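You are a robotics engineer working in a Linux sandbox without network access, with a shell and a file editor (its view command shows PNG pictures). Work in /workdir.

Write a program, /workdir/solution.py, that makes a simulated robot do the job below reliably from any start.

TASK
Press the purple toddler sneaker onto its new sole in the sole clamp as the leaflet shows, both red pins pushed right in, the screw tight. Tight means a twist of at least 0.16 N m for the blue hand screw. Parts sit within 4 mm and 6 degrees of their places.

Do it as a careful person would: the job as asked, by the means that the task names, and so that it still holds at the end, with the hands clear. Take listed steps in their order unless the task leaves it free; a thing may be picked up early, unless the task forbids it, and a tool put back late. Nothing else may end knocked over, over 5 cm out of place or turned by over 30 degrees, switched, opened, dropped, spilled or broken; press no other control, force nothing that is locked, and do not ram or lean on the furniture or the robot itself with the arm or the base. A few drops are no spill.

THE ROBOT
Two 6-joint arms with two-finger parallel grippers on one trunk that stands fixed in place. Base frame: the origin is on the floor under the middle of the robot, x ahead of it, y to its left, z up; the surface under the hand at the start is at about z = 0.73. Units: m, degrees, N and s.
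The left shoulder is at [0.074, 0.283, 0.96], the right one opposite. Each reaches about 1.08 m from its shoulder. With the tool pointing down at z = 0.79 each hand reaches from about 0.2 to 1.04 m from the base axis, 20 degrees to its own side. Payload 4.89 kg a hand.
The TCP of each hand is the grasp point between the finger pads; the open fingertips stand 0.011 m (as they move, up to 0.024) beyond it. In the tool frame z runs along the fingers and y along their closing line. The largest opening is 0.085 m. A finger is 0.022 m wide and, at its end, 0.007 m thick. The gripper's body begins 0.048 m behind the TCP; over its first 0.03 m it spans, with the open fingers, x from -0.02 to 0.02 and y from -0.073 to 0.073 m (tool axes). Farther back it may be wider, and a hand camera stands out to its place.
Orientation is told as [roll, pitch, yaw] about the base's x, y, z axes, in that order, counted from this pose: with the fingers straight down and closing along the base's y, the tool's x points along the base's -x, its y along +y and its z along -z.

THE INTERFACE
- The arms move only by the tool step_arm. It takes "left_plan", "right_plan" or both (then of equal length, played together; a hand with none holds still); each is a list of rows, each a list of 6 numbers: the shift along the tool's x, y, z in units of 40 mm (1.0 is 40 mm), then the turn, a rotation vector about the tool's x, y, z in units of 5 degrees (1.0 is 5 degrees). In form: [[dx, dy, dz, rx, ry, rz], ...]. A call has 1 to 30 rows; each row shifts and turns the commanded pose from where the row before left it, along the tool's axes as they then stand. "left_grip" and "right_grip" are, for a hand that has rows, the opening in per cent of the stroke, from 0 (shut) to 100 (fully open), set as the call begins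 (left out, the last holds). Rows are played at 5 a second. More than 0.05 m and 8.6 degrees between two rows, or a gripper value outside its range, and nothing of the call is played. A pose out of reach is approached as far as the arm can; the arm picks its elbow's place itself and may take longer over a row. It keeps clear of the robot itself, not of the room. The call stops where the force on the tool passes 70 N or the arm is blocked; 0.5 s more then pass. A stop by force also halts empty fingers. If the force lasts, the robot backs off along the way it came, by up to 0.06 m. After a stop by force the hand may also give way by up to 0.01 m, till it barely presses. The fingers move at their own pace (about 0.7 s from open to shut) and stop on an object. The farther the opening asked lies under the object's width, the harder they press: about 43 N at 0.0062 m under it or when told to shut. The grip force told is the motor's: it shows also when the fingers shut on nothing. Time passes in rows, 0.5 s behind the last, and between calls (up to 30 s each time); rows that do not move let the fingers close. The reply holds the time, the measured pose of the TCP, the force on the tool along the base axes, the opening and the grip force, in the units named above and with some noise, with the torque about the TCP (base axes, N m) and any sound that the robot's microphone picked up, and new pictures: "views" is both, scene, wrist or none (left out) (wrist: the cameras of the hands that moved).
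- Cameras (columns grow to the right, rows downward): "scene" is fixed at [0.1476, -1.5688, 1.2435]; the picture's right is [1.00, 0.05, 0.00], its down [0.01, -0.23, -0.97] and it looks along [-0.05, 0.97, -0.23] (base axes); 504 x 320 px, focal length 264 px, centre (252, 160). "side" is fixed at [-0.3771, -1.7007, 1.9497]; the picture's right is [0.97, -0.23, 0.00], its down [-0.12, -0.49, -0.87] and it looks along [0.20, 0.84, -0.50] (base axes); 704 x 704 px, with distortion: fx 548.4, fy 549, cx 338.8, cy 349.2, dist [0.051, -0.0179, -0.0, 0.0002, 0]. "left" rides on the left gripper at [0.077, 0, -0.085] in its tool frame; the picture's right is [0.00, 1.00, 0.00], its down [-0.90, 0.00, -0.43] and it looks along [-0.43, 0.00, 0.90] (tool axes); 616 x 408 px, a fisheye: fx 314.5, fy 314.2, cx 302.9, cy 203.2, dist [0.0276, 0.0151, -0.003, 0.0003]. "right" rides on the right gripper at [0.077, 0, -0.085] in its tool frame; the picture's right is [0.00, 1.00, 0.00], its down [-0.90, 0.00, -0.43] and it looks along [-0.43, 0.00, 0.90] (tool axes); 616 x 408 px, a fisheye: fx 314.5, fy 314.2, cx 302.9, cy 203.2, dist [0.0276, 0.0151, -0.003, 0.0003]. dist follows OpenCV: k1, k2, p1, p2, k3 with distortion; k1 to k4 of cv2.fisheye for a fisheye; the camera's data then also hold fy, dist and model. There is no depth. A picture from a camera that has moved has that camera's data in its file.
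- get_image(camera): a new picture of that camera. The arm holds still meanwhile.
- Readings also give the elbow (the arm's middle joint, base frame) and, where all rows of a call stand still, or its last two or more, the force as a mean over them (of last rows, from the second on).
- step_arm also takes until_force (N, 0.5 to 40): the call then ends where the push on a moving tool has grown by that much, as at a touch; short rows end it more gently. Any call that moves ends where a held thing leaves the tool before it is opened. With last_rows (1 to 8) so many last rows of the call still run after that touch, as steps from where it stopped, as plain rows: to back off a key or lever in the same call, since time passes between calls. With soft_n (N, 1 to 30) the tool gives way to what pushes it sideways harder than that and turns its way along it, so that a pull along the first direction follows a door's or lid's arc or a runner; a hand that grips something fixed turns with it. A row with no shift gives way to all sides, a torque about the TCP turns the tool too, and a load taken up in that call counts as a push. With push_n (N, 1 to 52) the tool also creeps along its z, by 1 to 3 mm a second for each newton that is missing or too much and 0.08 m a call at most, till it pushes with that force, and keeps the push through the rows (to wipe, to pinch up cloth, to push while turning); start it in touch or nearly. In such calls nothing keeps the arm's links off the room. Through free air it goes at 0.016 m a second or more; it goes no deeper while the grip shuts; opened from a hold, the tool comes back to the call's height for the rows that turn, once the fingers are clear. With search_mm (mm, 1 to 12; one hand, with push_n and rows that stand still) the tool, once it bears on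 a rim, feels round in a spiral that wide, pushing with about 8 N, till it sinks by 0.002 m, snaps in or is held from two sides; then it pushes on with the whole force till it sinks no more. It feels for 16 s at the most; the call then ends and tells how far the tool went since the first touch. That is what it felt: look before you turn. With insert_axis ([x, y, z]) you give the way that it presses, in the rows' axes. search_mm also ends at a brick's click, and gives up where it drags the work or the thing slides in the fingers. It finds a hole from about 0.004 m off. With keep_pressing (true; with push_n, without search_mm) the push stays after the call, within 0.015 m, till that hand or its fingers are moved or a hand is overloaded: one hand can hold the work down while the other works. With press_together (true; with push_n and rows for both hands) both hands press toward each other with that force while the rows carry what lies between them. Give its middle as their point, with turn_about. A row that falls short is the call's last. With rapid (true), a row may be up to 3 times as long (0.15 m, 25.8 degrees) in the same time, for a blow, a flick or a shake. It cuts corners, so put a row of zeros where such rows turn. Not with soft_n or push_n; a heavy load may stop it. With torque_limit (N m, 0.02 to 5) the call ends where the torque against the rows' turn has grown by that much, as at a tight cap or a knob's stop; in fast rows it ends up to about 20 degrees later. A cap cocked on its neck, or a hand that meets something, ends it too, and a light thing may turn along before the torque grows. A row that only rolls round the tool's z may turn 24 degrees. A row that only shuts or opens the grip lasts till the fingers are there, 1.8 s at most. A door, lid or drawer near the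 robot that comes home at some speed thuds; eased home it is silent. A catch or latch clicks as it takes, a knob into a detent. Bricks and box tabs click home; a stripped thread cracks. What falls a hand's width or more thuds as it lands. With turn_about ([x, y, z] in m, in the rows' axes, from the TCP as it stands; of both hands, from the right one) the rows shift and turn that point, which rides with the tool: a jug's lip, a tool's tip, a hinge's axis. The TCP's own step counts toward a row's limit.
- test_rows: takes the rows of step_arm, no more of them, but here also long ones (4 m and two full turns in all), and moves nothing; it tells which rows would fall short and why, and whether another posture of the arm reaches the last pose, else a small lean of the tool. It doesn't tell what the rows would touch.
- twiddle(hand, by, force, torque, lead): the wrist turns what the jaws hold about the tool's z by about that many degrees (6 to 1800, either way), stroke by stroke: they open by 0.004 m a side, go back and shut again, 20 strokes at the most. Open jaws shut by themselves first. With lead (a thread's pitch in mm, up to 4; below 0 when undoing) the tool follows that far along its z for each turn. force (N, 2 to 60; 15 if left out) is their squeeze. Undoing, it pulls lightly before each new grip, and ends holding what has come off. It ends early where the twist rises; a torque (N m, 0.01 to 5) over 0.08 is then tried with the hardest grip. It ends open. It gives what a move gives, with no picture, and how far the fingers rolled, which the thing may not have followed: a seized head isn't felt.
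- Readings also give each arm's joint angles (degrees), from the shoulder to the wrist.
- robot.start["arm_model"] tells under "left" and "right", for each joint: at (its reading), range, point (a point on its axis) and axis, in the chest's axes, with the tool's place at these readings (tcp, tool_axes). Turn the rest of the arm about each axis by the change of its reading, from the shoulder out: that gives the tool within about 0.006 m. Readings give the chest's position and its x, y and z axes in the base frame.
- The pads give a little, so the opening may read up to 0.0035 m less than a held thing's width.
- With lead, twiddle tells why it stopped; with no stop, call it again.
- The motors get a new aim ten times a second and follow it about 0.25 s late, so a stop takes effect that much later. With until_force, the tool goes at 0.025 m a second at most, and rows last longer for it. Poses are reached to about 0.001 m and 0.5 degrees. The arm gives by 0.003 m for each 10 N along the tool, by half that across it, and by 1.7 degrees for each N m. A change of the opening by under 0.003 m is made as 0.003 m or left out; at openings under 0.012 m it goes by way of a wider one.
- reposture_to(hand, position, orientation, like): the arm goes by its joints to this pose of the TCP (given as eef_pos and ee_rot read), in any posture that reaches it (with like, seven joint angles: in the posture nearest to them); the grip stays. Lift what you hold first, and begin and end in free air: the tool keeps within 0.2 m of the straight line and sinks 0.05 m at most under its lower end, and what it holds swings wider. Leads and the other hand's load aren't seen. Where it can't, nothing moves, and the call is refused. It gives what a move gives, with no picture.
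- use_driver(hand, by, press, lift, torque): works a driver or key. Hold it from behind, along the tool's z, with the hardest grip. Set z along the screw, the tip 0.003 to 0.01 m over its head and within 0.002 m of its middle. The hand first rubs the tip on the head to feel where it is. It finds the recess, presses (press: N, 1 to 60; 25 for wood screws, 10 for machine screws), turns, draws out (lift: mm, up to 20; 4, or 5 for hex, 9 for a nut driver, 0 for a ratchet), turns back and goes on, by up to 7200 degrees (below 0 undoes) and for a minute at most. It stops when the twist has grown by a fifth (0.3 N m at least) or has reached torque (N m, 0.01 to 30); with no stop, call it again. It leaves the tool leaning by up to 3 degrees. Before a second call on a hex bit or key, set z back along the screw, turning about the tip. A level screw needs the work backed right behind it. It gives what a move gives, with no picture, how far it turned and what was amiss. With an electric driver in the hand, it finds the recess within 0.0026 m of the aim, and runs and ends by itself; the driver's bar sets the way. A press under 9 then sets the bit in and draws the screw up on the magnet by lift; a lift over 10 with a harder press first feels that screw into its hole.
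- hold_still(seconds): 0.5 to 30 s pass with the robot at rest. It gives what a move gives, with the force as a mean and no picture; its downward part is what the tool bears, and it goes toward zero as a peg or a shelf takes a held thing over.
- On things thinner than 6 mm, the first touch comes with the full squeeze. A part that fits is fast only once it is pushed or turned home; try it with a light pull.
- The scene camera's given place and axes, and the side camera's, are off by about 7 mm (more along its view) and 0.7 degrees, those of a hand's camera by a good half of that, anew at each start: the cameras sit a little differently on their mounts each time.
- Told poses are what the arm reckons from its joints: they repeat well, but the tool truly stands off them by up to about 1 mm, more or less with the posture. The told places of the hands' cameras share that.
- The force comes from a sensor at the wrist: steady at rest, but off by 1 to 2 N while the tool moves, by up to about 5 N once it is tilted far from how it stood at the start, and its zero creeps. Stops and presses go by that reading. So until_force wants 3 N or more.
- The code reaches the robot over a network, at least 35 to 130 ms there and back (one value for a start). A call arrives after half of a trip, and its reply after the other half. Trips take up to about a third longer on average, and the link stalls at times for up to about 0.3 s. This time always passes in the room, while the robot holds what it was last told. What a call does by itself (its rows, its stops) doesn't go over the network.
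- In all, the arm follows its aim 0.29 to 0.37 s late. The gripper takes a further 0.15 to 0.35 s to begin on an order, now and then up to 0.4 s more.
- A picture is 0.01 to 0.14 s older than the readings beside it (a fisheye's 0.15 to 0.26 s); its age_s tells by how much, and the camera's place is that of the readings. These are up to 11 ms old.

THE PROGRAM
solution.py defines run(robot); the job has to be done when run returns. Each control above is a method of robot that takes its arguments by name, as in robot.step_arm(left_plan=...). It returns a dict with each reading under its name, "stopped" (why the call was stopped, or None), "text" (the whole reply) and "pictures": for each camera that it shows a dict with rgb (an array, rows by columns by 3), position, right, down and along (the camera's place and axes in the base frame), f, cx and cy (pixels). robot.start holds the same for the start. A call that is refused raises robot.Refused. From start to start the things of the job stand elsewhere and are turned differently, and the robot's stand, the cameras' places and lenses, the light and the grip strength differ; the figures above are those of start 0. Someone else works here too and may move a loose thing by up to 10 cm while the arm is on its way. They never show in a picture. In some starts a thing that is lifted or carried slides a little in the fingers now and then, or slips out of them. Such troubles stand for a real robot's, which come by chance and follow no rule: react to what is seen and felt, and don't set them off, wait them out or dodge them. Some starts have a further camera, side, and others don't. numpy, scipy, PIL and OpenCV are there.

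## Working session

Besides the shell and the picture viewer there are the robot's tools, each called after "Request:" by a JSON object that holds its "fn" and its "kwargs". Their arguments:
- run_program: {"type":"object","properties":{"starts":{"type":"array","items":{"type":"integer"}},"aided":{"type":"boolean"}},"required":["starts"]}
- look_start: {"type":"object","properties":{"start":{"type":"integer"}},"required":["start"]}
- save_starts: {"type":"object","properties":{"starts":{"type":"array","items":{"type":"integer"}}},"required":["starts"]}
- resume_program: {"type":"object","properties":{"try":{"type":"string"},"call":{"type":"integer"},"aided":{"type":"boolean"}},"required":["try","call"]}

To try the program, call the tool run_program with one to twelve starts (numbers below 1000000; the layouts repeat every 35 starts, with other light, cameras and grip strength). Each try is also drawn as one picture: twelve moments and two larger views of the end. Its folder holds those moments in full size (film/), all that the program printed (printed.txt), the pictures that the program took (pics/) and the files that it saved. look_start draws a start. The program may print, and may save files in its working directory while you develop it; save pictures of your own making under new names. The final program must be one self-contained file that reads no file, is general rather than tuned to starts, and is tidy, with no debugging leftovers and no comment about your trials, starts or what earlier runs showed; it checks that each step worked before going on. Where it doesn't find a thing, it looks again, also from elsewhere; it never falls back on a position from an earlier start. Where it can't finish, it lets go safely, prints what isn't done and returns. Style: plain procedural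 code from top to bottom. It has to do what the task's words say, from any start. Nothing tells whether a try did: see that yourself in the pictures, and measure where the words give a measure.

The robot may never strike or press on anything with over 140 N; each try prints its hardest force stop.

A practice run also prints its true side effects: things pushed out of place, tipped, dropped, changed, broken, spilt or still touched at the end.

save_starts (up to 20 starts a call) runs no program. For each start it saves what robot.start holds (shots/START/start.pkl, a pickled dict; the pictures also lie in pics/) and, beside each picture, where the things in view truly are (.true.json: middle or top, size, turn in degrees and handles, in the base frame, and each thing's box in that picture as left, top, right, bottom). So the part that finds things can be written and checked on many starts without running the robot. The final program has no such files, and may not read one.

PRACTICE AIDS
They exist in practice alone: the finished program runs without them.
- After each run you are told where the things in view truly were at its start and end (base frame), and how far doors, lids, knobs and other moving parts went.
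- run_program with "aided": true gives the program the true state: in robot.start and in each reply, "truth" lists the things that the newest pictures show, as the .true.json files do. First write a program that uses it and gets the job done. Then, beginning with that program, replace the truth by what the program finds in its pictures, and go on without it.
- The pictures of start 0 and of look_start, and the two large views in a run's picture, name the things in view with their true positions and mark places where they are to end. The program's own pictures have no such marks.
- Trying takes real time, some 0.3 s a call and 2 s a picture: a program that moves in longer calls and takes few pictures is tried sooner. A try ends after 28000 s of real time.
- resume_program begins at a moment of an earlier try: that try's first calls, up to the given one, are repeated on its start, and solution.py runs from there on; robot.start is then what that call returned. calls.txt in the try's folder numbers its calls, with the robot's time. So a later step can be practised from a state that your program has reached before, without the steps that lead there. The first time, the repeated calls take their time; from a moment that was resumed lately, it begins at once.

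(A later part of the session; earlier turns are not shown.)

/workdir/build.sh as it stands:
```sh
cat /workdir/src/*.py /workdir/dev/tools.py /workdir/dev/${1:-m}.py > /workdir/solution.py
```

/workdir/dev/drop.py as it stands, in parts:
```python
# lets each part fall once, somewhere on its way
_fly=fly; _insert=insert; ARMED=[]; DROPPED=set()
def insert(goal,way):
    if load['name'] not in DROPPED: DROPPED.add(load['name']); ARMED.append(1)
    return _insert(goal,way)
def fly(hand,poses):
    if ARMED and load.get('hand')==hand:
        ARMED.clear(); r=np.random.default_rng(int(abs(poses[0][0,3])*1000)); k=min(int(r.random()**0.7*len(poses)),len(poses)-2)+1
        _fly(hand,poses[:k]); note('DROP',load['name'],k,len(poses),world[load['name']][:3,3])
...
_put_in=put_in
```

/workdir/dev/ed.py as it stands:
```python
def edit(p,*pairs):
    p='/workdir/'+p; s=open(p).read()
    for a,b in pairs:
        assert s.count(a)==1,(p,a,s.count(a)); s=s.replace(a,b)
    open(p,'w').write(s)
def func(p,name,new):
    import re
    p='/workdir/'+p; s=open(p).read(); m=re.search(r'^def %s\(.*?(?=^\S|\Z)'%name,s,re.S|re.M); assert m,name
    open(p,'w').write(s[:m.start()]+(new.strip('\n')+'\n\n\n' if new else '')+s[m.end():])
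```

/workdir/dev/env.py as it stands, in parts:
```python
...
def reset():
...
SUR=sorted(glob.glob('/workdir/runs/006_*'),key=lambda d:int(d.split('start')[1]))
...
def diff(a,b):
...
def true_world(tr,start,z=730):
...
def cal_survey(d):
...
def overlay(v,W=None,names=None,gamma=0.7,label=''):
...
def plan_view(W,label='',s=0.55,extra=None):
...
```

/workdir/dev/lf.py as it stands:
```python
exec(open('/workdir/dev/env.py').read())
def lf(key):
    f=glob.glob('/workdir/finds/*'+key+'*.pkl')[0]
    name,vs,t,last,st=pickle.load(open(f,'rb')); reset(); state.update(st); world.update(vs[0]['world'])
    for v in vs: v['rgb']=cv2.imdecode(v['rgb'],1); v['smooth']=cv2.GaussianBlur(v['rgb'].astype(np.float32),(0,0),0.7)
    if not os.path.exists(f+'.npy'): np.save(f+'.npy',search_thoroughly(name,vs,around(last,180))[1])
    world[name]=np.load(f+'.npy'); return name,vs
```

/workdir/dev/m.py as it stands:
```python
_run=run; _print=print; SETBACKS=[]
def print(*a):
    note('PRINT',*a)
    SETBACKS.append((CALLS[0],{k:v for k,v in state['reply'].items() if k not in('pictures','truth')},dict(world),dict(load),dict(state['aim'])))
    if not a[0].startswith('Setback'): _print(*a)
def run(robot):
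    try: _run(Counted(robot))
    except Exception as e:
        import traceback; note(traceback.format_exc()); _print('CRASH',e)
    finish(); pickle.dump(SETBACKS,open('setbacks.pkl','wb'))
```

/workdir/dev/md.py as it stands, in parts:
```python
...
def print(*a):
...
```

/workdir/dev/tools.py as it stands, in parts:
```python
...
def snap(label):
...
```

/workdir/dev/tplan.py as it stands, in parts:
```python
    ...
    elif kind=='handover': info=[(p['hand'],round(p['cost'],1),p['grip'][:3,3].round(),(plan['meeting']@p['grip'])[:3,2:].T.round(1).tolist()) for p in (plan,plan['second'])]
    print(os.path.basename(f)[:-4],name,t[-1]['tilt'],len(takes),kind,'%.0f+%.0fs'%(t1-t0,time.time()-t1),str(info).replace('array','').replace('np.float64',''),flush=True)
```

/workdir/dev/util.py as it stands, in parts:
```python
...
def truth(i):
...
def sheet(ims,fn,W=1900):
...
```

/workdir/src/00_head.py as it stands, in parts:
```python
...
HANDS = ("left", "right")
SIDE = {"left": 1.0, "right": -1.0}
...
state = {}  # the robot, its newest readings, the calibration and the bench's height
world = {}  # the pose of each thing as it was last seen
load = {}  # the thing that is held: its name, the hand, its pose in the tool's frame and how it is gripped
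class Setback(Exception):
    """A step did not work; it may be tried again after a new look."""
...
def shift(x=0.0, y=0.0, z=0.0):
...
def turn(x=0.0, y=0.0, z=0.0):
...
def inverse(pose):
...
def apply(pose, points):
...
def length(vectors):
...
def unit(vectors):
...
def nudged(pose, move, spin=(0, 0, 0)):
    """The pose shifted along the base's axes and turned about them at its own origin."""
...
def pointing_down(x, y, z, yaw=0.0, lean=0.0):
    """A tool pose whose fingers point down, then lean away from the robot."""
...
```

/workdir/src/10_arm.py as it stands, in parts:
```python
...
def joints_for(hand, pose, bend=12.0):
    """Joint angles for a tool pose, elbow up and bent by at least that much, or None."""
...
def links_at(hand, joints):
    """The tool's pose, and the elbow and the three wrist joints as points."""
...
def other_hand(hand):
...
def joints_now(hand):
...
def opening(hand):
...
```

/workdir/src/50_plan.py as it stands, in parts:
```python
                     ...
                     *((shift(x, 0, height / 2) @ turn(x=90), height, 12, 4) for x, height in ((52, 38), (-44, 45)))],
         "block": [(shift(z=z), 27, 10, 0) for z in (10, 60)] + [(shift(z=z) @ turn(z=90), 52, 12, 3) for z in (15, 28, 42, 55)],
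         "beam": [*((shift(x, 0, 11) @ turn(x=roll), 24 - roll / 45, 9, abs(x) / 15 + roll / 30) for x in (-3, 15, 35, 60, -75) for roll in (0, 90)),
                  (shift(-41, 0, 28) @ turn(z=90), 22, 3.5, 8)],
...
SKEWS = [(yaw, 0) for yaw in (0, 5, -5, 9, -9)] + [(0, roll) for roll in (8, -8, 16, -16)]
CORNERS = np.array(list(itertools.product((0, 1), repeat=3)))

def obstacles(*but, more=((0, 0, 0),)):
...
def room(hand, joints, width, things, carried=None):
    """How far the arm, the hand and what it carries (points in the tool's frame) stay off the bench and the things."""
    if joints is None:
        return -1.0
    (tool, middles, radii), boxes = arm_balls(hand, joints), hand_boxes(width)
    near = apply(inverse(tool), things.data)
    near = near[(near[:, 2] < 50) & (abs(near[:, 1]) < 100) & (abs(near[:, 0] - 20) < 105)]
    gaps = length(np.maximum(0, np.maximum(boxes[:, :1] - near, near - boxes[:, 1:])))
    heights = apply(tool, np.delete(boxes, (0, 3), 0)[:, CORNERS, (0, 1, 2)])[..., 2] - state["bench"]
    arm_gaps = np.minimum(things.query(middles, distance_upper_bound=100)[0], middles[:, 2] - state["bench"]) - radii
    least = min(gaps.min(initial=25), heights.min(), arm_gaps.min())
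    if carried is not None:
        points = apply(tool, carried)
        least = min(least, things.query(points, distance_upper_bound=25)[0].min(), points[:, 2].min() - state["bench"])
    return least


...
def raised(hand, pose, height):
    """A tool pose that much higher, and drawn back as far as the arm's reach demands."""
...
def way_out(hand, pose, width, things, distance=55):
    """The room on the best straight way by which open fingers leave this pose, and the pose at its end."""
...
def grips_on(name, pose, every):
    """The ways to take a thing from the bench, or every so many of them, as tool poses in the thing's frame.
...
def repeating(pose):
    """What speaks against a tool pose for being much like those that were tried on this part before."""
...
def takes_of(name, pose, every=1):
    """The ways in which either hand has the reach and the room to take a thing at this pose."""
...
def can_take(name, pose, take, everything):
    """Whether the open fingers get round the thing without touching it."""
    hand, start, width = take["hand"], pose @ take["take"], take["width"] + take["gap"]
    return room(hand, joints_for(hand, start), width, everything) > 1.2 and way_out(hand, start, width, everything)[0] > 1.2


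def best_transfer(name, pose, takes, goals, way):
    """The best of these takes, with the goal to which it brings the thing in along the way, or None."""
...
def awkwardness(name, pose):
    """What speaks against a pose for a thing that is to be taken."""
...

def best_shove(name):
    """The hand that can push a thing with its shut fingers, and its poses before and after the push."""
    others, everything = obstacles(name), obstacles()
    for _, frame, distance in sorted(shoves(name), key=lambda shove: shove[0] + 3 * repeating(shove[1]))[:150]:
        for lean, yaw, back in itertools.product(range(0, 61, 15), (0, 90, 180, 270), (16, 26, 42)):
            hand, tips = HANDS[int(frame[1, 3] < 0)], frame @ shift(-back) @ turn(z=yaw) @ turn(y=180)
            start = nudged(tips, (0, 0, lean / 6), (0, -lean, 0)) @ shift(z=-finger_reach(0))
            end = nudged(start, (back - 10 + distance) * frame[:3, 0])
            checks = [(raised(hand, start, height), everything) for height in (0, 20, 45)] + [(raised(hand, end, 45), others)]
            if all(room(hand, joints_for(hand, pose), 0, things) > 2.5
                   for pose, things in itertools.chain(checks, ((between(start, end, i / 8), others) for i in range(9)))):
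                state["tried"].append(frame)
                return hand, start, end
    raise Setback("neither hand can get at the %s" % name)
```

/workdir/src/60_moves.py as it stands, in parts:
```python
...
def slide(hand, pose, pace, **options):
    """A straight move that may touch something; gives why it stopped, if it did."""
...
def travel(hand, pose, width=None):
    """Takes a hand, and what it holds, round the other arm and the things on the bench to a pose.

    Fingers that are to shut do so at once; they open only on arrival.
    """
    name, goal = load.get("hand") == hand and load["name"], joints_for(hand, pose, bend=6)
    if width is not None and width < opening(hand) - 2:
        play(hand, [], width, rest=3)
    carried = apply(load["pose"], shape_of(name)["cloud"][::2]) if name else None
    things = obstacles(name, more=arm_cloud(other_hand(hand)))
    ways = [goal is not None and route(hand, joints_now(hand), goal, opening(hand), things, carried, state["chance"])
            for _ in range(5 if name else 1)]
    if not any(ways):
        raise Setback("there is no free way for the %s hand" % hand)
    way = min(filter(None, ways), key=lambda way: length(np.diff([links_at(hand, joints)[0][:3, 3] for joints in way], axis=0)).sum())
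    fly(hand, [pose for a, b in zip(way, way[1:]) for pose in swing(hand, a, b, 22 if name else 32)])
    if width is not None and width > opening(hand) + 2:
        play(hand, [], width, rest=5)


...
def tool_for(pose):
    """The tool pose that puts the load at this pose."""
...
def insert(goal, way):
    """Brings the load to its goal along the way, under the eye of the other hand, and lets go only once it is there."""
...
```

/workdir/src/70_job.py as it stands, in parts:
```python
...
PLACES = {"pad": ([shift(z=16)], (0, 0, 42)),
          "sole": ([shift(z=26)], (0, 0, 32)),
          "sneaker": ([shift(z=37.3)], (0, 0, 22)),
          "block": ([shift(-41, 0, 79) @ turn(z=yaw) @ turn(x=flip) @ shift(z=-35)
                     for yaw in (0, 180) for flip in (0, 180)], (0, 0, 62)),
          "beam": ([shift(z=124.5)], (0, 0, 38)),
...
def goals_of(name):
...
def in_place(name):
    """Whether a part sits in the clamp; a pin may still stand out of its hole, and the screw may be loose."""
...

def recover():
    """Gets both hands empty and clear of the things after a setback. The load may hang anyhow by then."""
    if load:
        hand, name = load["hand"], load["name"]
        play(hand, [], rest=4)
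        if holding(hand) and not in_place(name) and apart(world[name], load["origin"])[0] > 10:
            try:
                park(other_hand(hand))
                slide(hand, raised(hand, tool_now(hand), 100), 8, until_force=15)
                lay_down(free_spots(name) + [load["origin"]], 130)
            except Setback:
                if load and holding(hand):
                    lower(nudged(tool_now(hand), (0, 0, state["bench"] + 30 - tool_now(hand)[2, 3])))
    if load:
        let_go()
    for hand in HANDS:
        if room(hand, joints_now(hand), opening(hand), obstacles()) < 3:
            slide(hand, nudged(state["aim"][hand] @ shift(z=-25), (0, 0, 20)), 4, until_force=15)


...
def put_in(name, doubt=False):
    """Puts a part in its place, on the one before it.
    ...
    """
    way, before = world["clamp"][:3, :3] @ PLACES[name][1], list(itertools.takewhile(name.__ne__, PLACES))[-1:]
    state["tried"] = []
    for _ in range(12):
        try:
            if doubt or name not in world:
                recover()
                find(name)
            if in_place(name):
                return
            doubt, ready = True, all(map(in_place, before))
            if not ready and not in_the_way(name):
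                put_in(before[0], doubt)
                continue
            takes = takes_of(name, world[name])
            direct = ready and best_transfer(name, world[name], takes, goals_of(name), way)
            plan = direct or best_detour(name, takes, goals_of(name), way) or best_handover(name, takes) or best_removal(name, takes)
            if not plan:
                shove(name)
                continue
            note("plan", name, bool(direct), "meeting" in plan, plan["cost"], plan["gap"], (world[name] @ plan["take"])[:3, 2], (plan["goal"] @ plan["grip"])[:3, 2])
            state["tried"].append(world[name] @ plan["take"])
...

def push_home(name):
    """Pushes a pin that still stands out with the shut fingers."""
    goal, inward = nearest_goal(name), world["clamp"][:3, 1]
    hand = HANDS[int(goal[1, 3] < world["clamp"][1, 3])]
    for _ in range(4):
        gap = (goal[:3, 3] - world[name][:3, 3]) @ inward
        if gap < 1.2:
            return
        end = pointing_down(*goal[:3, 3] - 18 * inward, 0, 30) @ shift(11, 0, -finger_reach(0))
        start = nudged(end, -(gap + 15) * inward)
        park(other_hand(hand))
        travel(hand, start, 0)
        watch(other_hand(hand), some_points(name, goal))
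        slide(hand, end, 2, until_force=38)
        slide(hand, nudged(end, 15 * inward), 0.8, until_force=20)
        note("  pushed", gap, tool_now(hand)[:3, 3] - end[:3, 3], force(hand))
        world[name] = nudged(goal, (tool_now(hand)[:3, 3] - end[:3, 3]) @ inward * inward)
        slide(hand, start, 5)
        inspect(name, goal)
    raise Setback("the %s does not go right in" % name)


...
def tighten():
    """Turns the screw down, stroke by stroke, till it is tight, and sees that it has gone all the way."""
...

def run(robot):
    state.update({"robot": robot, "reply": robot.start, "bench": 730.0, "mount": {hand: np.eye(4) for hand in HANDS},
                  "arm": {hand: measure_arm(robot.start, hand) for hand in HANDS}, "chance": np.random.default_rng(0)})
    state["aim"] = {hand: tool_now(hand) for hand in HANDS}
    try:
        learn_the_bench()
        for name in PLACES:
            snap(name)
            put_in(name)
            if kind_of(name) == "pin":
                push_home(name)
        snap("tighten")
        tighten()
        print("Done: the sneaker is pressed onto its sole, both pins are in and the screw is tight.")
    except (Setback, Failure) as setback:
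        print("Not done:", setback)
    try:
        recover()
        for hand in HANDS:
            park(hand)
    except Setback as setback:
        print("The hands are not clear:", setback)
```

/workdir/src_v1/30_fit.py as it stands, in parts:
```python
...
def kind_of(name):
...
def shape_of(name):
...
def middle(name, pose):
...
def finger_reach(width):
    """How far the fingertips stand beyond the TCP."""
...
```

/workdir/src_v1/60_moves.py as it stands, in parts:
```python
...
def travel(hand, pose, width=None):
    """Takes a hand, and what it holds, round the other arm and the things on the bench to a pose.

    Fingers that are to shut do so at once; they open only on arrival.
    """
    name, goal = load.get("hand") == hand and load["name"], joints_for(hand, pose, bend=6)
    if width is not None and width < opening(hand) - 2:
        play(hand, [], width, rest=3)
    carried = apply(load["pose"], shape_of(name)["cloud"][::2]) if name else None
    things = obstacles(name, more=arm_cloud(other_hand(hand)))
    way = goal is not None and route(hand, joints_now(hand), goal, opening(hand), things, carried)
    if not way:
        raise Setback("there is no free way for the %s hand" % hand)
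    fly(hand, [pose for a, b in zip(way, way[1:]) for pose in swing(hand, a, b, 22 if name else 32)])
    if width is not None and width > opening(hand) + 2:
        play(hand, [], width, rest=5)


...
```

```bash
cd /workdir && cat > /tmp/t.py <<'E'
exec(open('/workdir/dev/lf.py').read())
name,vs=lf('026_start17_067'); P=world[name]; print(P, world['leaflet'][:3,3])
others=obstacles(name); out=[]
for plan in grips_on(name,P,1):
  for hand in HANDS:
    T=P@plan['take']; j=joints_for(hand,T,16)
    if j is not None:
        out.append((room(hand,j,plan['width']+6,others),hand,T[:3,2].round(2),T[:3,0].round(2),T[:3,3].round(),{n:round(room(hand,j,plan['width']+6,cKDTree(apply(world[n],shape_of(n)['cloud']))),1) for n in ('clamp','leaflet','sneaker')}))
out.sort(key=lambda o:-o[0]); print(len(out))
for o in out[:8]+out[8::len(out)//12]: print(str(o).replace('array','').replace('np.float64',''))
sheet([overlay(v,{**v['world'],name:P},[name,'leaflet']) for v in vs],'/workdir/v/b.png')
E
python /tmp/t.py;  cat /tmp/c.txt | grep -v score | tail -n +32
```

```text
[[  0.83  -0.     0.55 939.38]
 [  0.55   0.    -0.83 -34.86]
 [  0.     1.     0.   743.57]
 [  0.     0.     0.     1.  ]] [1164.44  -73.14  730.07]
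170
((0.0), 'left', ([ 0.3 , -0.21, -0.93]), ([ 0.48, -0.81,  0.34]), ([944., -46., 759.]), {'clamp': (0.0), 'leaflet': (7.3), 'sneaker': (0.0)})
((0.0), 'left', ([ 0.3 , -0.21, -0.93]), ([-0.48,  0.81, -0.34]), ([944., -46., 759.]), {'clamp': (0.0), 'leaflet': (7.3), 'sneaker': (0.0)})
((0.0), 'left', ([ 0.38, -0.35, -0.86]), ([ 0.42, -0.76,  0.5 ]), ([943., -44., 760.]), {'clamp': (0.0), 'leaflet': (6.8), 'sneaker': (0.0)})
((0.0), 'left', ([ 0.38, -0.35, -0.86]), ([-0.42,  0.76, -0.5 ]), ([943., -44., 760.]), {'clamp': (0.0), 'leaflet': (6.8), 'sneaker': (0.0)})
((-1.7687567572441836), 'left', ([ 0.34, -0.37, -0.87]), ([-0.59,  0.64, -0.5 ]), ([946., -45., 755.]), {'clamp': (-1.8), 'leaflet': (7.8), 'sneaker': (0.0)})
((-1.768756757244219), 'left', ([ 0.34, -0.37, -0.87]), ([ 0.59, -0.64,  0.5 ]), ([946., -45., 755.]), {'clamp': (-1.8), 'leaflet': (7.8), 'sneaker': (0.0)})
((-2.1021940165812296), 'left', ([ 0.44, -0.48, -0.76]), ([ 0.35, -0.69,  0.64]), ([941., -41., 759.]), {'clamp': (-2.1), 'leaflet': (6.1), 'sneaker': (0.0)})
((-2.102194016581244), 'left', ([ 0.44, -0.48, -0.76]), ([-0.35,  0.69, -0.64]), ([941., -41., 759.]), {'clamp': (-2.1), 'leaflet': (6.1), 'sneaker': (0.0)})
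((-2.6306903294158346), 'left', ([ 0.18, -0.48, -0.86]), ([ 0.54, -0.68,  0.5 ]), ([946., -41., 760.]), {'clamp': (-2.6), 'leaflet': (6.8), 'sneaker': (0.0)})
((-6.771193930340026), 'left', ([ 0.43, -0.47, -0.77]), ([ 0.52, -0.56,  0.64]), ([945., -44., 754.]), {'clamp': (-6.8), 'leaflet': (7.1), 'sneaker': (0.0)})
((-13.48612360598355), 'left', ([ 0.38, -0.35, -0.86]), ([ 0.42, -0.76,  0.5 ]), ([957., -66., 760.]), {'clamp': (-13.5), 'leaflet': (6.8), 'sneaker': (0.0)})
((-21.94091180556405), 'left', ([ 0.36, -0.54, -0.77]), ([ 0.42, -0.64,  0.64]), ([952., -54., 754.]), {'clamp': (-21.9), 'leaflet': (7.1), 'sneaker': (0.0)})
((-25.508741203249237), 'left', ([ 0.27, -0.59, -0.76]), ([ 0.5 , -0.59,  0.64]), ([952., -50., 759.]), {'clamp': (-25.5), 'leaflet': (6.1), 'sneaker': (0.0)})
((-30.10332243952612), 'left', ([ 0.31, -0.56, -0.77]), ([ 0.37, -0.67,  0.64]), ([960., -66., 754.]), {'clamp': (-30.1), 'leaflet': (7.1), 'sneaker': (0.0)})
((-33.61927295674837), 'left', ([ 0.27, -0.58, -0.77]), ([-0.32,  0.7 , -0.64]), ([961., -66., 754.]), {'clamp': (-33.6), 'leaflet': (7.1), 'sneaker': (0.0)})
((-37.66757487279008), 'left', ([ 0.5 , -0.59, -0.64]), ([ 0.27, -0.59,  0.76]), ([939., -38., 758.]), {'clamp': (-37.7), 'leaflet': (5.2), 'sneaker': (-17.1)})
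((-44.4692772607293), 'left', ([ 0.35, -0.69, -0.64]), ([ 0.44, -0.48,  0.76]), ([950., -47., 758.]), {'clamp': (-44.5), 'leaflet': (5.2), 'sneaker': (-9.0)})
((-46.19089318531039), 'left', ([ 0.37, -0.67, -0.64]), ([-0.31,  0.56, -0.77]), ([952., -53., 753.]), {'clamp': (-46.2), 'leaflet': (-3.6), 'sneaker': (-10.8)})
((-48.64080232926433), 'left', ([ 0.41, -0.76, -0.5 ]), ([ 0.24, -0.44,  0.87]), ([951., -52., 751.]), {'clamp': (-48.6), 'leaflet': (-0.2), 'sneaker': (-30.7)})
((-51.049599356919764), 'left', ([ 0.48, -0.72, -0.5 ]), ([-0.28,  0.42, -0.87]), ([959., -64., 751.]), {'clamp': (-51.0), 'leaflet': (-26.7), 'sneaker': (-33.8)})
```

View /workdir/v/b.png

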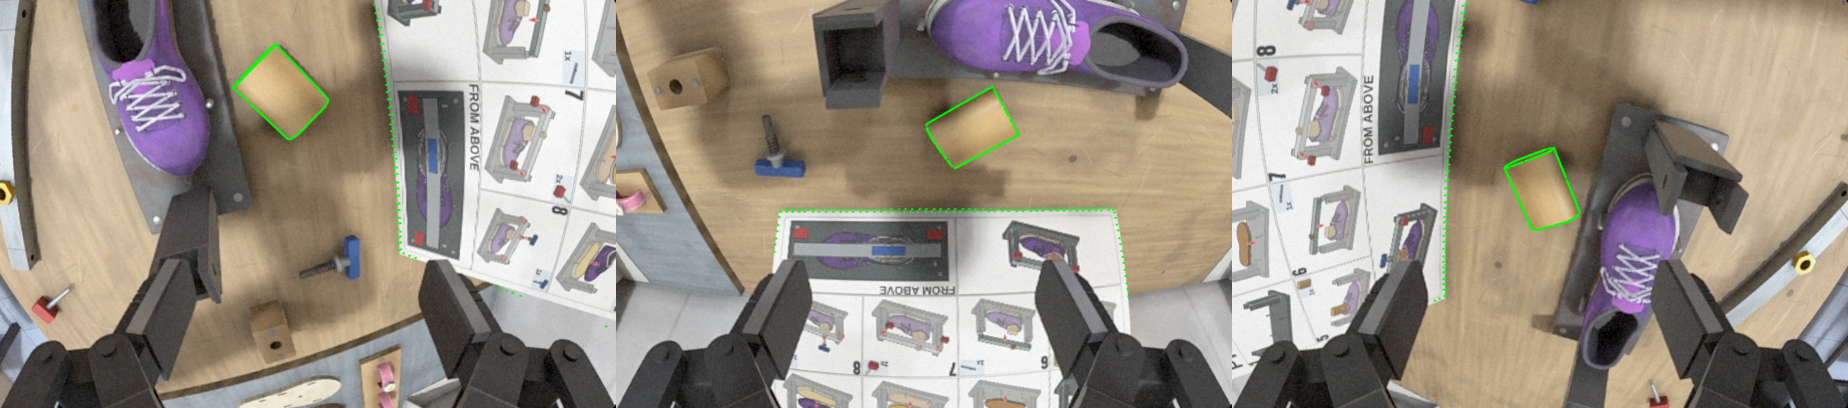

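```bash
cd /workdir && pkill -f tplan.py; cat /tmp/c.txt | grep -v score | tail -n +32; python - <<'E'
exec(open('dev/ed.py').read())
edit('src/50_plan.py',('''         "block": [(shift(z=z), 27, 10, 0) for z in (10, 60)] + [(shift(z=z) @ turn(z=90), 52, 12, 3) for z in (15, 28, 42, 55)],
''','''         "block": [*((shift(z=z), 27, 10, 0) for z in (10, 60)), *((shift(z=z) @ turn(z=90), 52, 12, 3) for z in (15, 28, 42, 55)),
                   *((shift(x, 0, 35) @ turn(x=90), 70, 10, 5) for x in (-10, 10))],
'''))
func('src/50_plan.py','shoves','''
def contacts(cloud, angle):
    """Where to meet a thing to push it this way, as frames that head along x, with their costs, the best first."""
    frame = shift(*cloud[:, :2].mean(0), max(cloud[:, 2].min(), state["bench"])) @ turn(z=angle)
    local, found = apply(inverse(frame), cloud), []
    for aside, height in itertools.product(range(-120, 121, 10), (2.5, 20, 35)):
        met = local[(abs(local[:, 1] - aside) < 12) & (local[:, 2] > height - 2)]
        if ((abs(met[:, 1] - aside) < 4) & (met[:, 2] > height + 1.5)).any():
            contact = frame @ shift(met[:, 0].min(), aside, height)
            found.append((abs(aside) / 8 + height / 8 + 3 * repeating(contact), contact))
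    return sorted(found, key=lambda contact: contact[0])[:12]


def pushes(hand, contact, everything, others):
    """The pushes for which the shut fingers have the reach and the room: how far the thing goes, their start and their end."""
    def free(pose, things):
        return all(room(hand, joints_for(hand, raised(hand, pose, height)), 0, things) > 2.5 for height in (0, 20, 45))

    for lean, yaw in itertools.product(range(0, 61, 15), (0, 90, 180, 270)):
        tips = nudged(contact @ turn(z=yaw) @ turn(y=180), (0, 0, lean / 6), (0, -lean, 0)) @ shift(z=-finger_reach(0))
        starts = (nudged(tips, -back * contact[:3, 0]) for back in (16, 26, 42))
        start = next((start for start in starts if free(start, everything)), None)
        for gone in range(0, 211, 30):
            end = nudged(tips, (gone - 10) * contact[:3, 0])
            if start is None or not free(end, others):
                break
            if gone:
                yield gone, start, end
''')
func('src/50_plan.py','best_shove','''
def best_shove(name):
    """The hand that can push a thing to where it is easier to take, and its poses before and after the push."""
    cloud, others, everything = apply(world[name], shape_of(name)["cloud"]), obstacles(name), obstacles()
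    hand, limit, best = HANDS[int(cloud[:, 1].mean() < 0)], awkwardness(name, world[name]) + 12, None
    for angle in range(0, 360, 15):
        ahead, outcomes = turn(z=angle)[:3, 0], {}
        touches = [others.count_neighbors(cKDTree(cloud[::2] + gone * ahead), 3) for gone in range(0, 211, 10)]
        for cost, contact in contacts(cloud, angle):
            for gone, start, end in pushes(hand, contact, everything, others):
                if gone not in outcomes:
                    outcomes[gone] = (awkwardness(name, nudged(world[name], gone * ahead)) + gone / 12
                                      + np.sqrt(max(touches[:gone // 10 + 1]) - touches[0]))
                if cost + outcomes[gone] < limit:
                    limit, best = cost + outcomes[gone], (contact, start, end)
            if outcomes:
                break
    if best is None:
        raise Setback("neither hand can get at the %s" % name)
    state["tried"].append(best[0])
    return hand, best[1], best[2]
''')
edit('src/50_plan.py',('''    hand, start, width = take["hand"], pose @ take["take"], take["width"] + take["gap"]
    return room(hand, joints_for(hand, start), width, everything) > 1.2 and way_out(hand, start, width, everything)[0] > 1.2
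''','''    hand, start, width = take["hand"], pose @ take["take"], take["width"] + take["gap"]
    if "free" not in take:
        take["free"] = room(hand, joints_for(hand, start), width, everything) > 1.2 and way_out(hand, start, width, everything)[0] > 1.2
    return take["free"]
'''))
E
export OMP_NUM_THREADS=1 OPENBLAS_NUM_THREADS=1; nohup python dev/tplan.py 30 026_start > /tmp/c.txt 2>&1 &  nohup python dev/tplan.py 0 025_start28_06 025_start28_09 025_start28_1 025_start30_017 025_start30_04 022_start2_071 > /tmp/d.txt 2>&1 &  sleep 240; cat /tmp/c.txt /tmp/d.txt | grep -v score
```

```text
026_start17_079 block 90 14 detour 22+0s 
026_start17_085 block 0 1633 direct 3+0s 
026_start17_041 sneaker 34 0 drag 0+14s ('left', ([732.2 , 102.6 , 746.56]), ([830.11, 173.62, 758.42]), ([ 0.26, -0.  , -0.97]), ([-53.69, -31.  ,   0.  ]))
026_start17_067 block 90 9 removal 2+0s 
026_start17_070 block 90 12 removal 2+0s 
026_start17_076 block 90 4 removal 2+0s 
026_start17_079 block 90 14 detour 23+0s 
026_start2_050 block 90 44 removal 1+1s 
022_start2_071 beam 0 232 direct 8+0s 
025_start28_060 sneaker 57 0 drag 0+35s ('left', ([810.56,  -7.92, 755.77]), ([785.34, 106.29, 776.12]), ([ 0.26, -0.  , -0.97]), ([  0., -46.,   0.]))
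025_start28_063 sneaker 6 0 drag 7+41s ('right', ([909.21, -35.76, 792.57]), ([855.9 , -30.29, 796.38]), ([ 0.26, -0.  , -0.97]), ([34.77, -9.32,  0.  ]))
025_start28_094 block 90 0 drag 0+5s ('right', ([1123.69, -246.04,  743.3 ]), ([1102.83, -290.92,  757.12]), ([ 0.71, -0.  , -0.71]), ([-23.  ,  39.84,   0.  ]))
025_start28_097 block 90 0 drag 0+4s ('right', ([1071.05, -196.81,  743.3 ]), ([1103.34, -270.17,  774.62]), ([ 0.71,  0.  , -0.71]), ([-25.46,  25.46,   0.  ]))
025_start28_103 block 90 0 drag 0+4s ('right', ([1094.47, -202.97,  743.3 ]), ([1096.7 , -267.53,  757.12]), ([ 0.71, -0.  , -0.71]), ([-18.  ,  31.18,   0.  ]))
025_start30_017 pad 42 0 drag 0+21s ('left', ([794.02,  89.2 , 751.44]), ([790.98, 192.27, 775.93]), ([-0., -0., -1.]), ([  0., -36.,   0.]))
025_start30_043 sole 41 0 drag 0+26s ('left', ([753.52,  25.54, 751.25]), ([733.07, 111.55, 790.27]), ([ 0., -0., -1.]), ([  9.32, -34.77,   0.  ]))
025_start30_046 sole 0 0 drag 3+28s ('right', ([ 753.42, -125.74,  731.09]), ([752.85, -22.77, 758.07]), ([-0., -0., -1.]), ([  0., -66.,   0.]))
025_start30_049 sole 0 282 direct 1+0s 
```

```bash
cd /workdir && cat dev/plan_all.py; cat > dev/routes.py <<'E'
exec(open('/workdir/dev/env.py').read())
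ims=[]; PATH=[]; tot=[]
def play(*a,**k): pass
def fly(hand,poses): PATH[:]=poses
def set_arm(h,T,w):
    r=state['reply']; r[h+'_eef_pos']=T[:3,3]/1000; r[h+'_ee_rot']=Rotation.from_matrix((T@turn(y=-180))[:3,:3]).as_euler('xyz',degrees=True)
    r[h+'_gripper_width']=w/1000; r[h+'_joint angles']=np.insert(joints_for(h,T,0),2,0)
for k in map(int,sys.argv[1:]):
    V,W=cal_survey(SUR[k]); world.update(W); world['leaflet']=W['clamp']@shift(53,304); state['reply']={}; W0=dict(world); pts=[]; line=''
    for name in PLACES:
        way=world["clamp"][:3, :3] @ PLACES[name][1]; plan=best_transfer(name,world[name],takes_of(name,world[name]),goals_of(name),way)
        if not plan: world[name]=goals_of(name)[0]; line+=' %s -|'%name[:4]; continue
        h=plan['hand']; o=other_hand(h); set_arm(o,pointing_down(520, SIDE[o] * 480, state["bench"] + 290),85); set_arm(h,raised(h,world[name]@plan['grip'],30),plan['width'])
        load.update(name=name,hand=h,pose=inverse(plan['grip']),width=plan['width']); t0=time.time()
        travel(h,tool_for(nudged(plan['goal'], way + 12 * unit(way))))
        C=np.array([middle(name,T@load['pose'])[:3,3] for T in PATH]); pts+=list(C)
        line+=' %s h%d m%d l%d %.0fs|'%(name[:4],C[:,2].max()-730,C[:,2].mean()-730,len(C),time.time()-t0); world[name]=plan['goal']; tot.append((C[:,2].max()-730,C[:,2].mean()-730,len(C),time.time()-t0,C[:,0].min()))
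    print(k,line,flush=True); ims.append(plan_view(W0,str(k),extra=pts))
print(np.mean(tot,0)); sheet(ims,'/workdir/v/b.png')
E
python dev/routes.py 0 2 3 7 11 17
```

```text
exec(open('/workdir/dev/env.py').read())
from util import truth
def note(*a): pass
L=[int(a) for a in sys.argv[2:]] or range(int(sys.argv[1]),35,2)
for i in L:
    reset(); world.update(true_world(truth(i),i)); out=[]; t=time.time()
    for name in PLACES:
        if name not in world: out.append(name+':unseen'); world[name]=goals_of(name)[0]; continue
        way=world['clamp'][:3,:3]@PLACES[name][1]; takes=takes_of(name,world[name])
        p=best_transfer(name,world[name],takes,goals_of(name),way); d=p or best_detour(name,takes,goals_of(name),way)
        out.append('%s:%s'%(name[:3],'NONE(%d)'%len(takes) if not d else '%s%s%.0f%s'%('' if p else 'D',d['hand'][0],d['cost'],'n' if d['gap']<10 else '')))
        world[name]=p['goal'] if p else goals_of(name)[0]
    print(i,' '.join(out),'%.0fs'%(time.time()-t),flush=True)Traceback (most recent call last):
  File "/workdir/dev/routes.py", line 13, in <module>
    h=plan['hand']; o=other_hand(h); set_arm(o,pointing_down(520, SIDE[o] * 480, state["bench"] + 290),85); set_arm(h,raised(h,world[name]@plan['grip'],30),plan['width'])
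                                                                                                            ~~~~~~~^^^^^^^^^^^^^^^^^^^^^^^^^^^^^^^^^^^^^^^^^^^^^^^^^^^^^^^
  File "/workdir/dev/routes.py", line 7, in set_arm
    r[h+'_gripper_width']=w/1000; r[h+'_joint angles']=np.insert(joints_for(h,T,0),2,0)
                                                       ~~~~~~~~~^^^^^^^^^^^^^^^^^^^^^^^
    raise IndexError(f"index {obj} is out of bounds for axis {axis} "
                     f"with size {N}")
IndexError: index 2 is out of bounds for axis 0 with size 1
```

View /workdir/v/b.png

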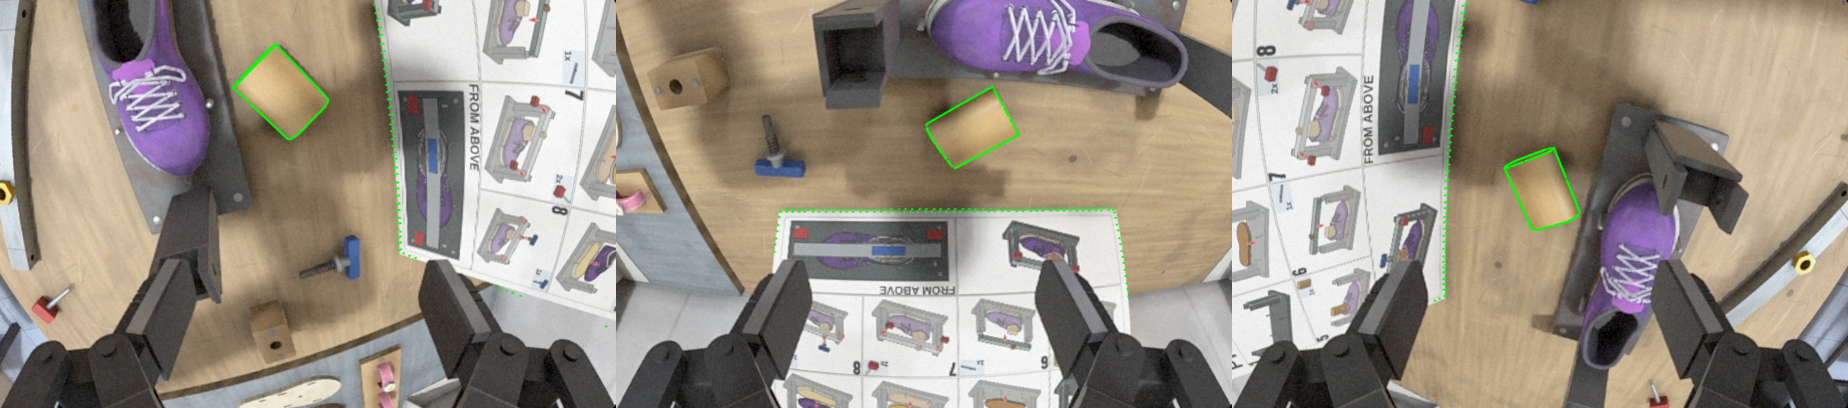

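```bash
cd /workdir && sed -i "s/raised(h,world\[name\]@plan\['grip'\],30)/raised(h,world[name]@plan['take'],30)/" dev/routes.py && python dev/routes.py 0 2 3 7 11 17 2>&1 | tail -12
```

```text
0  pad h168 m126 l33 3s| sole h222 m158 l37 5s| snea h214 m160 l34 7s| bloc h203 m134 l36 1s| beam h201 m143 l15 2s| firs -| seco h134 m88 l18 0s| scre h244 m185 l39 3s|
2  pad h150 m98 l26 2s| sole h165 m111 l52 3s| snea h186 m125 l30 6s| bloc h151 m116 l20 72s| beam h202 m136 l18 2s| firs h134 m88 l10 0s| seco h134 m90 l10 0s| scre h279 m178 l33 11s|
3  pad h176 m150 l54 4s| sole h159 m119 l51 2s| snea h222 m153 l34 6s| bloc h169 m143 l41 1s| beam h186 m153 l32 2s| firs h135 m88 l10 0s| seco h135 m89 l11 0s| scre h297 m192 l31 2s|
7  pad h215 m131 l34 4s| sole h201 m133 l55 4s| snea h183 m153 l31 6s| bloc h175 m120 l28 1s| beam h197 m133 l21 1s| firs h134 m87 l11 0s| seco h134 m88 l13 0s| scre h297 m177 l55 5s|
11  pad h169 m121 l33 3s| sole h210 m153 l55 2s| snea h203 m143 l35 7s| bloc h197 m143 l25 2s| beam h252 m171 l19 1s| firs h135 m88 l17 0s| seco h135 m89 l16 0s| scre h245 m175 l34 3s|
Traceback (most recent call last):
  File "/workdir/dev/routes.py", line 9, in <module>
    V,W=cal_survey(SUR[k]); world.update(W); world['leaflet']=W['clamp']@shift(53,304); state['reply']={}; W0=dict(world); pts=[]; line=''
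                   ~~~^^^
IndexError: list index out of range
```

```bash
cd /workdir && python - <<'E'
exec(open('dev/ed.py').read())
edit('dev/routes.py',("V,W=cal_survey(SUR[k]); world","reset(); W=true_world(truth(k),k); world"),("ims=[];","from util import truth\nims=[];"),
("        way=world","        if name not in world: world[name]=goals_of(name)[0]; continue\n        way=world"))
func('src/50_plan.py','route','''
def effort(hand, way):
    """What speaks against a way for a load: its length, the more so where it is high or near the bench's edge."""
    joints = np.concatenate([np.linspace(a, b, 5) for a, b in zip(way, way[1:])])
    points = apply(inverse(world["clamp"]), [links_at(hand, angles)[0][:3, 3] for angles in joints])
    risk = 1 + (points[:, 2] / 80) ** 2 + np.maximum(0, abs(points[:, 1] + 110) - 60) / 30
    return (length(np.diff(points, axis=0)) + length(np.diff(joints, axis=0))) @ (risk[1:] + risk[:-1]) + 100 * len(way)


def route(hand, start, goal, width, things, carried):
    """Joint angles to swing through from start to goal without touching anything, or None."""
    def clear(a, b):
        share, sweep = 0.0, abs(b - a) @ LEVERS + 1
        while share < 1:
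            gap = room(hand, a + share * (b - a), width, things, carried)
            if gap < min(15, *(least + 0.1 * abs(a + share * (b - a) - end) @ LEVERS for end, least in ends)):
                return False
            share += max(gap, 5) / sweep
        return True

    def jolted(joints, size, rise):
        tool = links_at(hand, joints)[0]
        step = chance.random() * chance.normal((np.clip(730 - tool[0, 3], -70, 20), 0, rise, 0, 0, 0), size * np.repeat([70, 8], 3))
        return joints_for(hand, nudged(tool, step[:3], step[3:]), bend=8)

    def shortened(way):
        if len(way) < 3:
            return way
        last = next((i for i in range(len(way) - 1, 1, -1) if clear(way[0], way[i])), 1)
        return way[:1] + shortened(way[last:])

    def improved(way):
        for _ in range(0 if carried is None else 400):
            first = chance.integers(len(way) - 1)
            last = min(first + chance.choice([1, 2, 2, 2, 3]), len(way) - 1)
            joints = jolted(chance.dirichlet(np.ones(last - first + 1)) @ way[first:last + 1], chance.random(), 0)
            if joints is not None and effort(hand, [way[first], joints, way[last]]) < effort(hand, way[first:last + 1]) - 20:
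                if room(hand, joints, width, things, carried) > 15 and clear(joints, way[last]) and clear(joints, way[first]):
                    way = way[:first + 1] + [joints] + way[last:]
        return way

    chance, trees = state["chance"], ([[start]], [[goal]])
    ends = [(end, min(0.7 * gap, gap - 2)) for end in (start, goal) for gap in [room(hand, end, width, things, carried)]]
    if clear(start, goal):
        return improved([start, goal])
    for attempt in range(3000):
        growing, other = trees[attempt % 2], trees[1 - attempt % 2]
        way = growing[int(len(growing) * chance.random() ** 2)]
        joints = jolted(way[-1], min(1, 0.3 + attempt / 60), 90)
        if joints is not None and clear(way[-1], joints):
            growing.append(way + [joints])
            for rest in other[:1] + other[1:][-2:]:
                if clear(joints, rest[-1]):
                    return improved(shortened((growing[-1] + rest[::-1])[::1 - 2 * (attempt % 2)]))
    return None
''')
edit('src/50_plan.py',('''CORNERS = ''','''LEVERS = np.array([17, 17, 13, 8, 7, 3])  # how far a degree of each joint moves the hand at most
CORNERS = '''))
edit('src/60_moves.py',('''    ways = [goal is not None and route(hand, joints_now(hand), goal, opening(hand), things, carried, state["chance"])
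            for _ in range(5 if name else 1)]
    if not any(ways):
        raise Setback("there is no free way for the %s hand" % hand)
    way = min(filter(None, ways), key=lambda way: length(np.diff([links_at(hand, joints)[0][:3, 3] for joints in way], axis=0)).sum())
''','''    way = goal is not None and route(hand, joints_now(hand), goal, opening(hand), things, carried)
    if not way:
        raise Setback("there is no free way for the %s hand" % hand)
'''))
E
python dev/routes.py 0 2 3 7 11 17 2>&1 | tail -12
```

```text
0  pad h78 m56 l28 3s| sole h79 m71 l28 5s| snea h93 m73 l26 5s| bloc h151 m87 l35 3s| beam h188 m139 l14 3s| firs -| seco h135 m64 l21 1s| scre h228 m112 l34 3s|
2  pad h83 m63 l26 4s| sole h79 m51 l43 4s| snea h115 m94 l24 4s| bloc h151 m128 l16 4s| beam h189 m143 l15 2s| firs h135 m75 l13 1s| seco h135 m70 l14 1s| scre h228 m160 l30 4s|
3  pad h75 m56 l28 4s| sole h75 m51 l28 4s| snea h172 m132 l37 5s| bloc h151 m100 l27 2s| beam h186 m143 l16 2s| firs h135 m66 l15 1s| seco h135 m55 l23 1s| scre h228 m111 l40 3s|
7  pad h75 m50 l46 5s| sole h75 m48 l44 3s| snea h93 m76 l31 4s| bloc h151 m91 l26 2s| beam h186 m142 l21 4s| firs h135 m92 l9 1s| seco h135 m65 l14 1s| scre h228 m169 l39 4s|
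11  pad h79 m60 l28 4s| sole h75 m59 l43 5s| snea h93 m72 l27 4s| bloc h151 m114 l19 1s| beam h186 m139 l15 3s| firs h135 m59 l28 1s| seco h135 m53 l31 1s| scre h228 m150 l32 4s|
17  pad h83 m62 l28 3s| sole h175 m108 l38 3s| snea h93 m74 l25 4s| bloc h151 m122 l14 1s| beam h186 m146 l30 2s| firs h135 m68 l15 1s| seco h135 m73 l15 1s| scre h228 m140 l30 3s|
[140.13  92.62  26.15   2.9  734.22]
```

View /workdir/v/b.png

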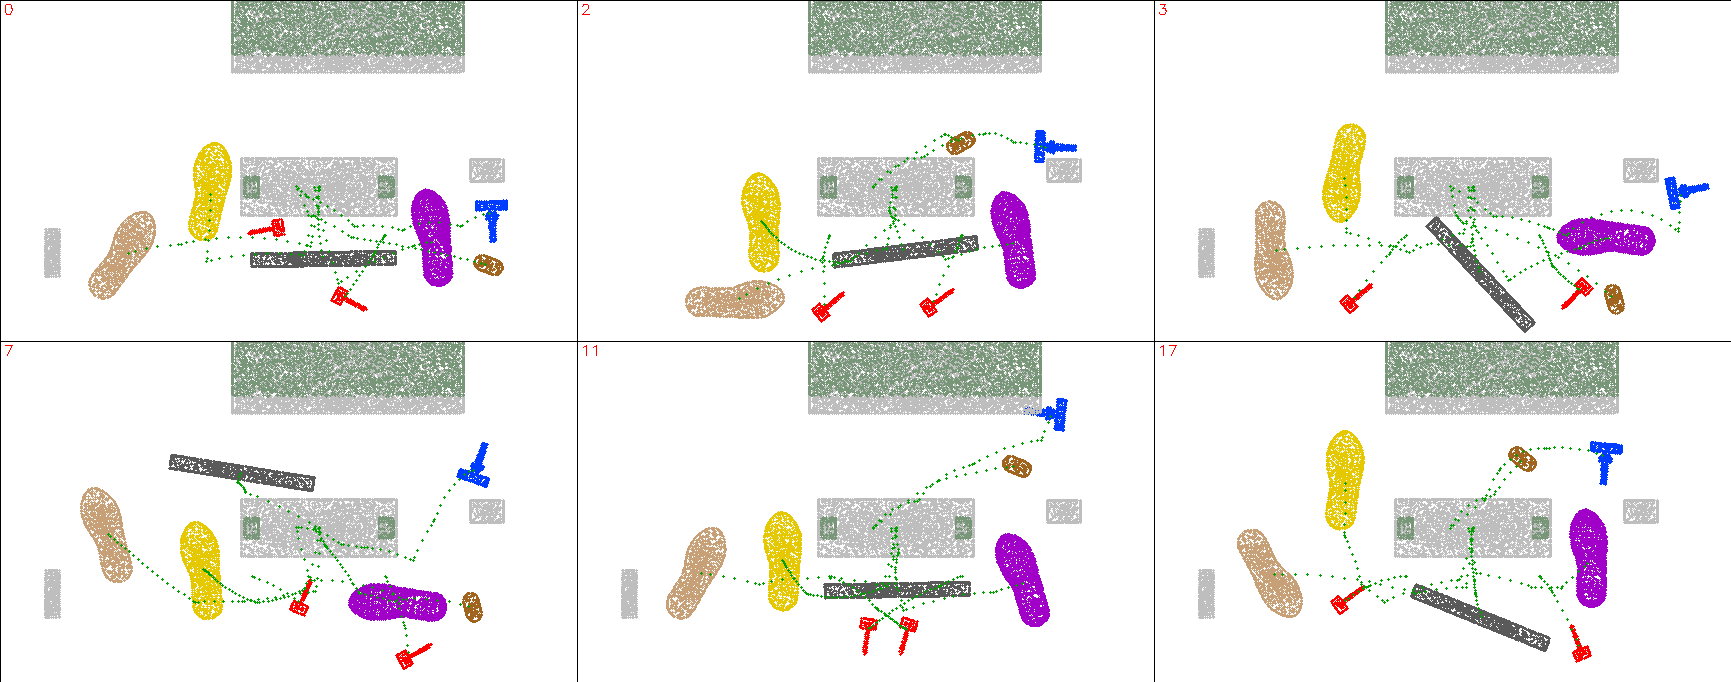

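```bash
cd /workdir && python - <<'E'
exec(open('dev/ed.py').read())
edit('src/50_plan.py',('''        points = apply(tool, carried)
''','''        points = apply(tool, carried) - (0, 0, SAG)
'''),('''LEVERS = ''','''SAG = 9.0  # how far a load is taken to hang lower than it was seen
LEVERS = '''))
edit('src/70_job.py',('''            if in_place(name):
                return
            doubt, ready = True, all(map(in_place, before))
''','''            doubt, ready = True, all(map(in_place, before))
            if in_place(name):
                return fasten(name)
'''),('''            put_in(name)
            if kind_of(name) == "pin":
                push_home(name)
        snap("tighten")
        tighten()
''','''            put_in(name)
'''))
s=open('src/70_job.py').read()
a=s.index('def recover():'); b=s.index('def push_home'); c=s.index('def run(robot)')
s=s[:a]+s[b:c]+'''def fasten(name):
    if name == "screw":
        tighten()
    elif kind_of(name) == "pin":
        push_home(name)


'''+s[a:b]+s[c:]
open('src/70_job.py','w').write(s)
E
cat > dev/pin.py <<'E'
# leaves the pins short
def push_in(end, inward):
    hand = load["hand"]
    if not slide(hand, nudged(end, -43 * inward), 1.5, until_force=6):
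        slide(hand, nudged(end, -(18 if load['name']=='first pin' else 3) * inward), 2.5, until_force=38)
E
cat dev/drop.py dev/pin.py dev/m.py > dev/md.py; cat dev/pin.py dev/m.py > dev/mp.py; sh build.sh mp; grep -h -A4 friction runs/026_start3*/notes.txt | cut -c1-150 | head -40; cat dev/r1.py; grep SNAP runs/026_start38/notes.txt
```

```text
[c188 v75]   friction [-6.1 -0.5  0.3] [-1.46  0.38  0.07]
[c189 v75]   down True [-0.16  0.28 -0.43] [-1.8  0.   0.4]
[c191 v77]   load 0.53 1.00 [-0.07 -0.01  0.71 -0.08 -0.77  0.09] 28.00
[c191 v77]   seated [-0.27  0.24  0.74 -0.24 -0.62  0.13]
[c195 v79]   after 0.51 [ 0.08  0.81 -0.58 -0.08 -0.51  0.26] [(array([710., 115., 739.]), -114.0, 0), (array([ 856., -140.,  865.]), -90.0, 0)]
--
[c226 v90]   friction [-7.3  0.6 -0.8] [-2.21 -0.18 -0.87]
[c227 v90]   down True [ 0.99 -0.18 -0.77] [ 0.6 -0.7 -0.3]
[c229 v92]   load 0.56 1.00 [ 0.16 -0.02 -0.07  0.02 -0.03  0.02] 28.00
[c229 v92]   seated [ 0.9  -0.12 -0.59 -0.07  0.14  0.06]
[c233 v94]   after 0.52 [ 0.48 -0.59 -0.52  0.18 -0.11  0.35] [(array([856., 100., 865.]), -90.0, 0), (array([ 856., -140.,  865.]), -90.0, 0)]
--
[c234 v89]   friction [-2.9  0.4 -1.1] [-0.51  0.22 -0.29]
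[c235 v89]   down True [-0.01  0.02 -0.79] [ 0.3 -0.4 -1.7]
[c237 v91]   load 0.56 1.00 [-0.25  0.    0.68  0.13 -0.47 -0.11] 28.20
[c237 v91]   seated [-0.29 -0.03  0.36  0.15 -0.38 -0.34]
[c241 v93]   after 0.53 [-0.41  0.57 -0.77 -0.23 -0.74 -0.18] [(array([ 856., -140.,  865.]), -90.0, 0), (array([ 662., -207.,  739.]), 125.0, 0)]
--
[c262 v100]   friction [-4.3  0.8 -0.7] [-1.15  0.11 -0.39]
[c263 v100]   down True [ 0.55  0.31 -0.29] [-1.1  0.2 -0.1]
[c265 v102]   load 0.63 1.00 [-0.28  0.05 -0.36 -0.07  0.01  0.18] 28.20
[c265 v102]   seated [ 0.09  0.38 -0.34  0.18 -0.03 -0.02]
[c269 v104]   after 0.58 [-0.   -0.31 -0.15  0.4   0.03  0.21] [(array([ 856., -140.,  865.]), -90.0, 0), (array([856., 100., 865.]), -90.0, 1)]
--
[c186 v75]   friction [-6.1  1.7  1.1] [-0.71 -0.11  0.22]
[c187 v75]   down True [ 0.39 -0.11 -0.08] [-1.3  0.6 -0.2]
[c189 v77]   load 0.51 1.00 [-0.57 -0.08  1.38 -0.03 -1.15 -0.12] 27.90
[c189 v77]   seated [-0.21 -0.76  1.36  0.19 -1.04  0.11]
[c193 v79]   after 0.51 [-0.03  0.02  0.25 -0.    0.1  -0.03] [(array([662., 188., 739.]), -140.0, 0), (array([ 856., -141.,  865.]), -90.0, 0)]
--
[c214 v86]   friction [-5.9  1.3 -0.1] [-1.26  0.01 -0.16]
[c215 v86]   down True [0.94 0.11 0.24] [-0.5  0.9  0.5]
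[c217 v88]   load 0.58 1.00 [-0.75  0.07  0.09 -0.15 -0.11  0.3 ] 27.90
[c217 v88]   seated [ 0.07  0.1   0.11 -0.27 -0.04  0.11]
[c221 v90]   after 0.52 [ 0.17 -0.74 -0.02  0.05 -0.16  0.21] [(array([856.,  99., 865.]), -90.0, 0), (array([ 856., -141.,  865.]), -90.0, 1)]
--
[c190 v75]   friction [-5.4  1.5 -0.6] [-1.28 -0.54 -0.16]
[c191 v75]   down True [ 0.22 -0.74 -0.36] [-3.5  0.5 -0.8]
[c193 v77]   load 0.63 1.00 [-0.39  0.07  0.12 -0.1  -0.3   0.23] 28.10
[c193 v77]   seated [-0.19 -0.55 -0.14  0.02  0.09  0.56]
def run(robot):
    r=robot.start; print(r['text'][:900])
    S=pickle.load(open('/workdir/runs/022_start17/snap.pkl','rb'))
    restore(Counted(robot),'/workdir/runs/022_start17',82)
    look('right')
    travel('left',pointing_down(700,200,900,-50,45),85)
    look('left'); print(state['reply']['truth'] and [(t['name'],t['centre'],t.get('yaw'),t.get('tilt')) for t in state['reply']['truth'] if t['name'] in KIND])
    finish()
[c30 v13] SNAP pad wall 358 cpu 54
[c56 v24] SNAP sole wall 468 cpu 60
[c83 v35] SNAP sneaker wall 566 cpu 66
[c111 v46] SNAP block wall 674 cpu 77
[c137 v57] SNAP beam wall 760 cpu 82
[c165 v68] SNAP first pin wall 845 cpu 90
[c193 v79] SNAP second pin wall 927 cpu 94
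[c221 v90] SNAP screw wall 1004 cpu 98
[c250 v101] SNAP tighten wall 1104 cpu 106
```

```bash
cd /workdir && sed -i '/^_put_in=put_in/d' dev/drop.py && cat dev/drop.py dev/pin.py dev/m.py > dev/md.py && sh build.sh md && python -c "import solution"
```

```text
(no output)
```

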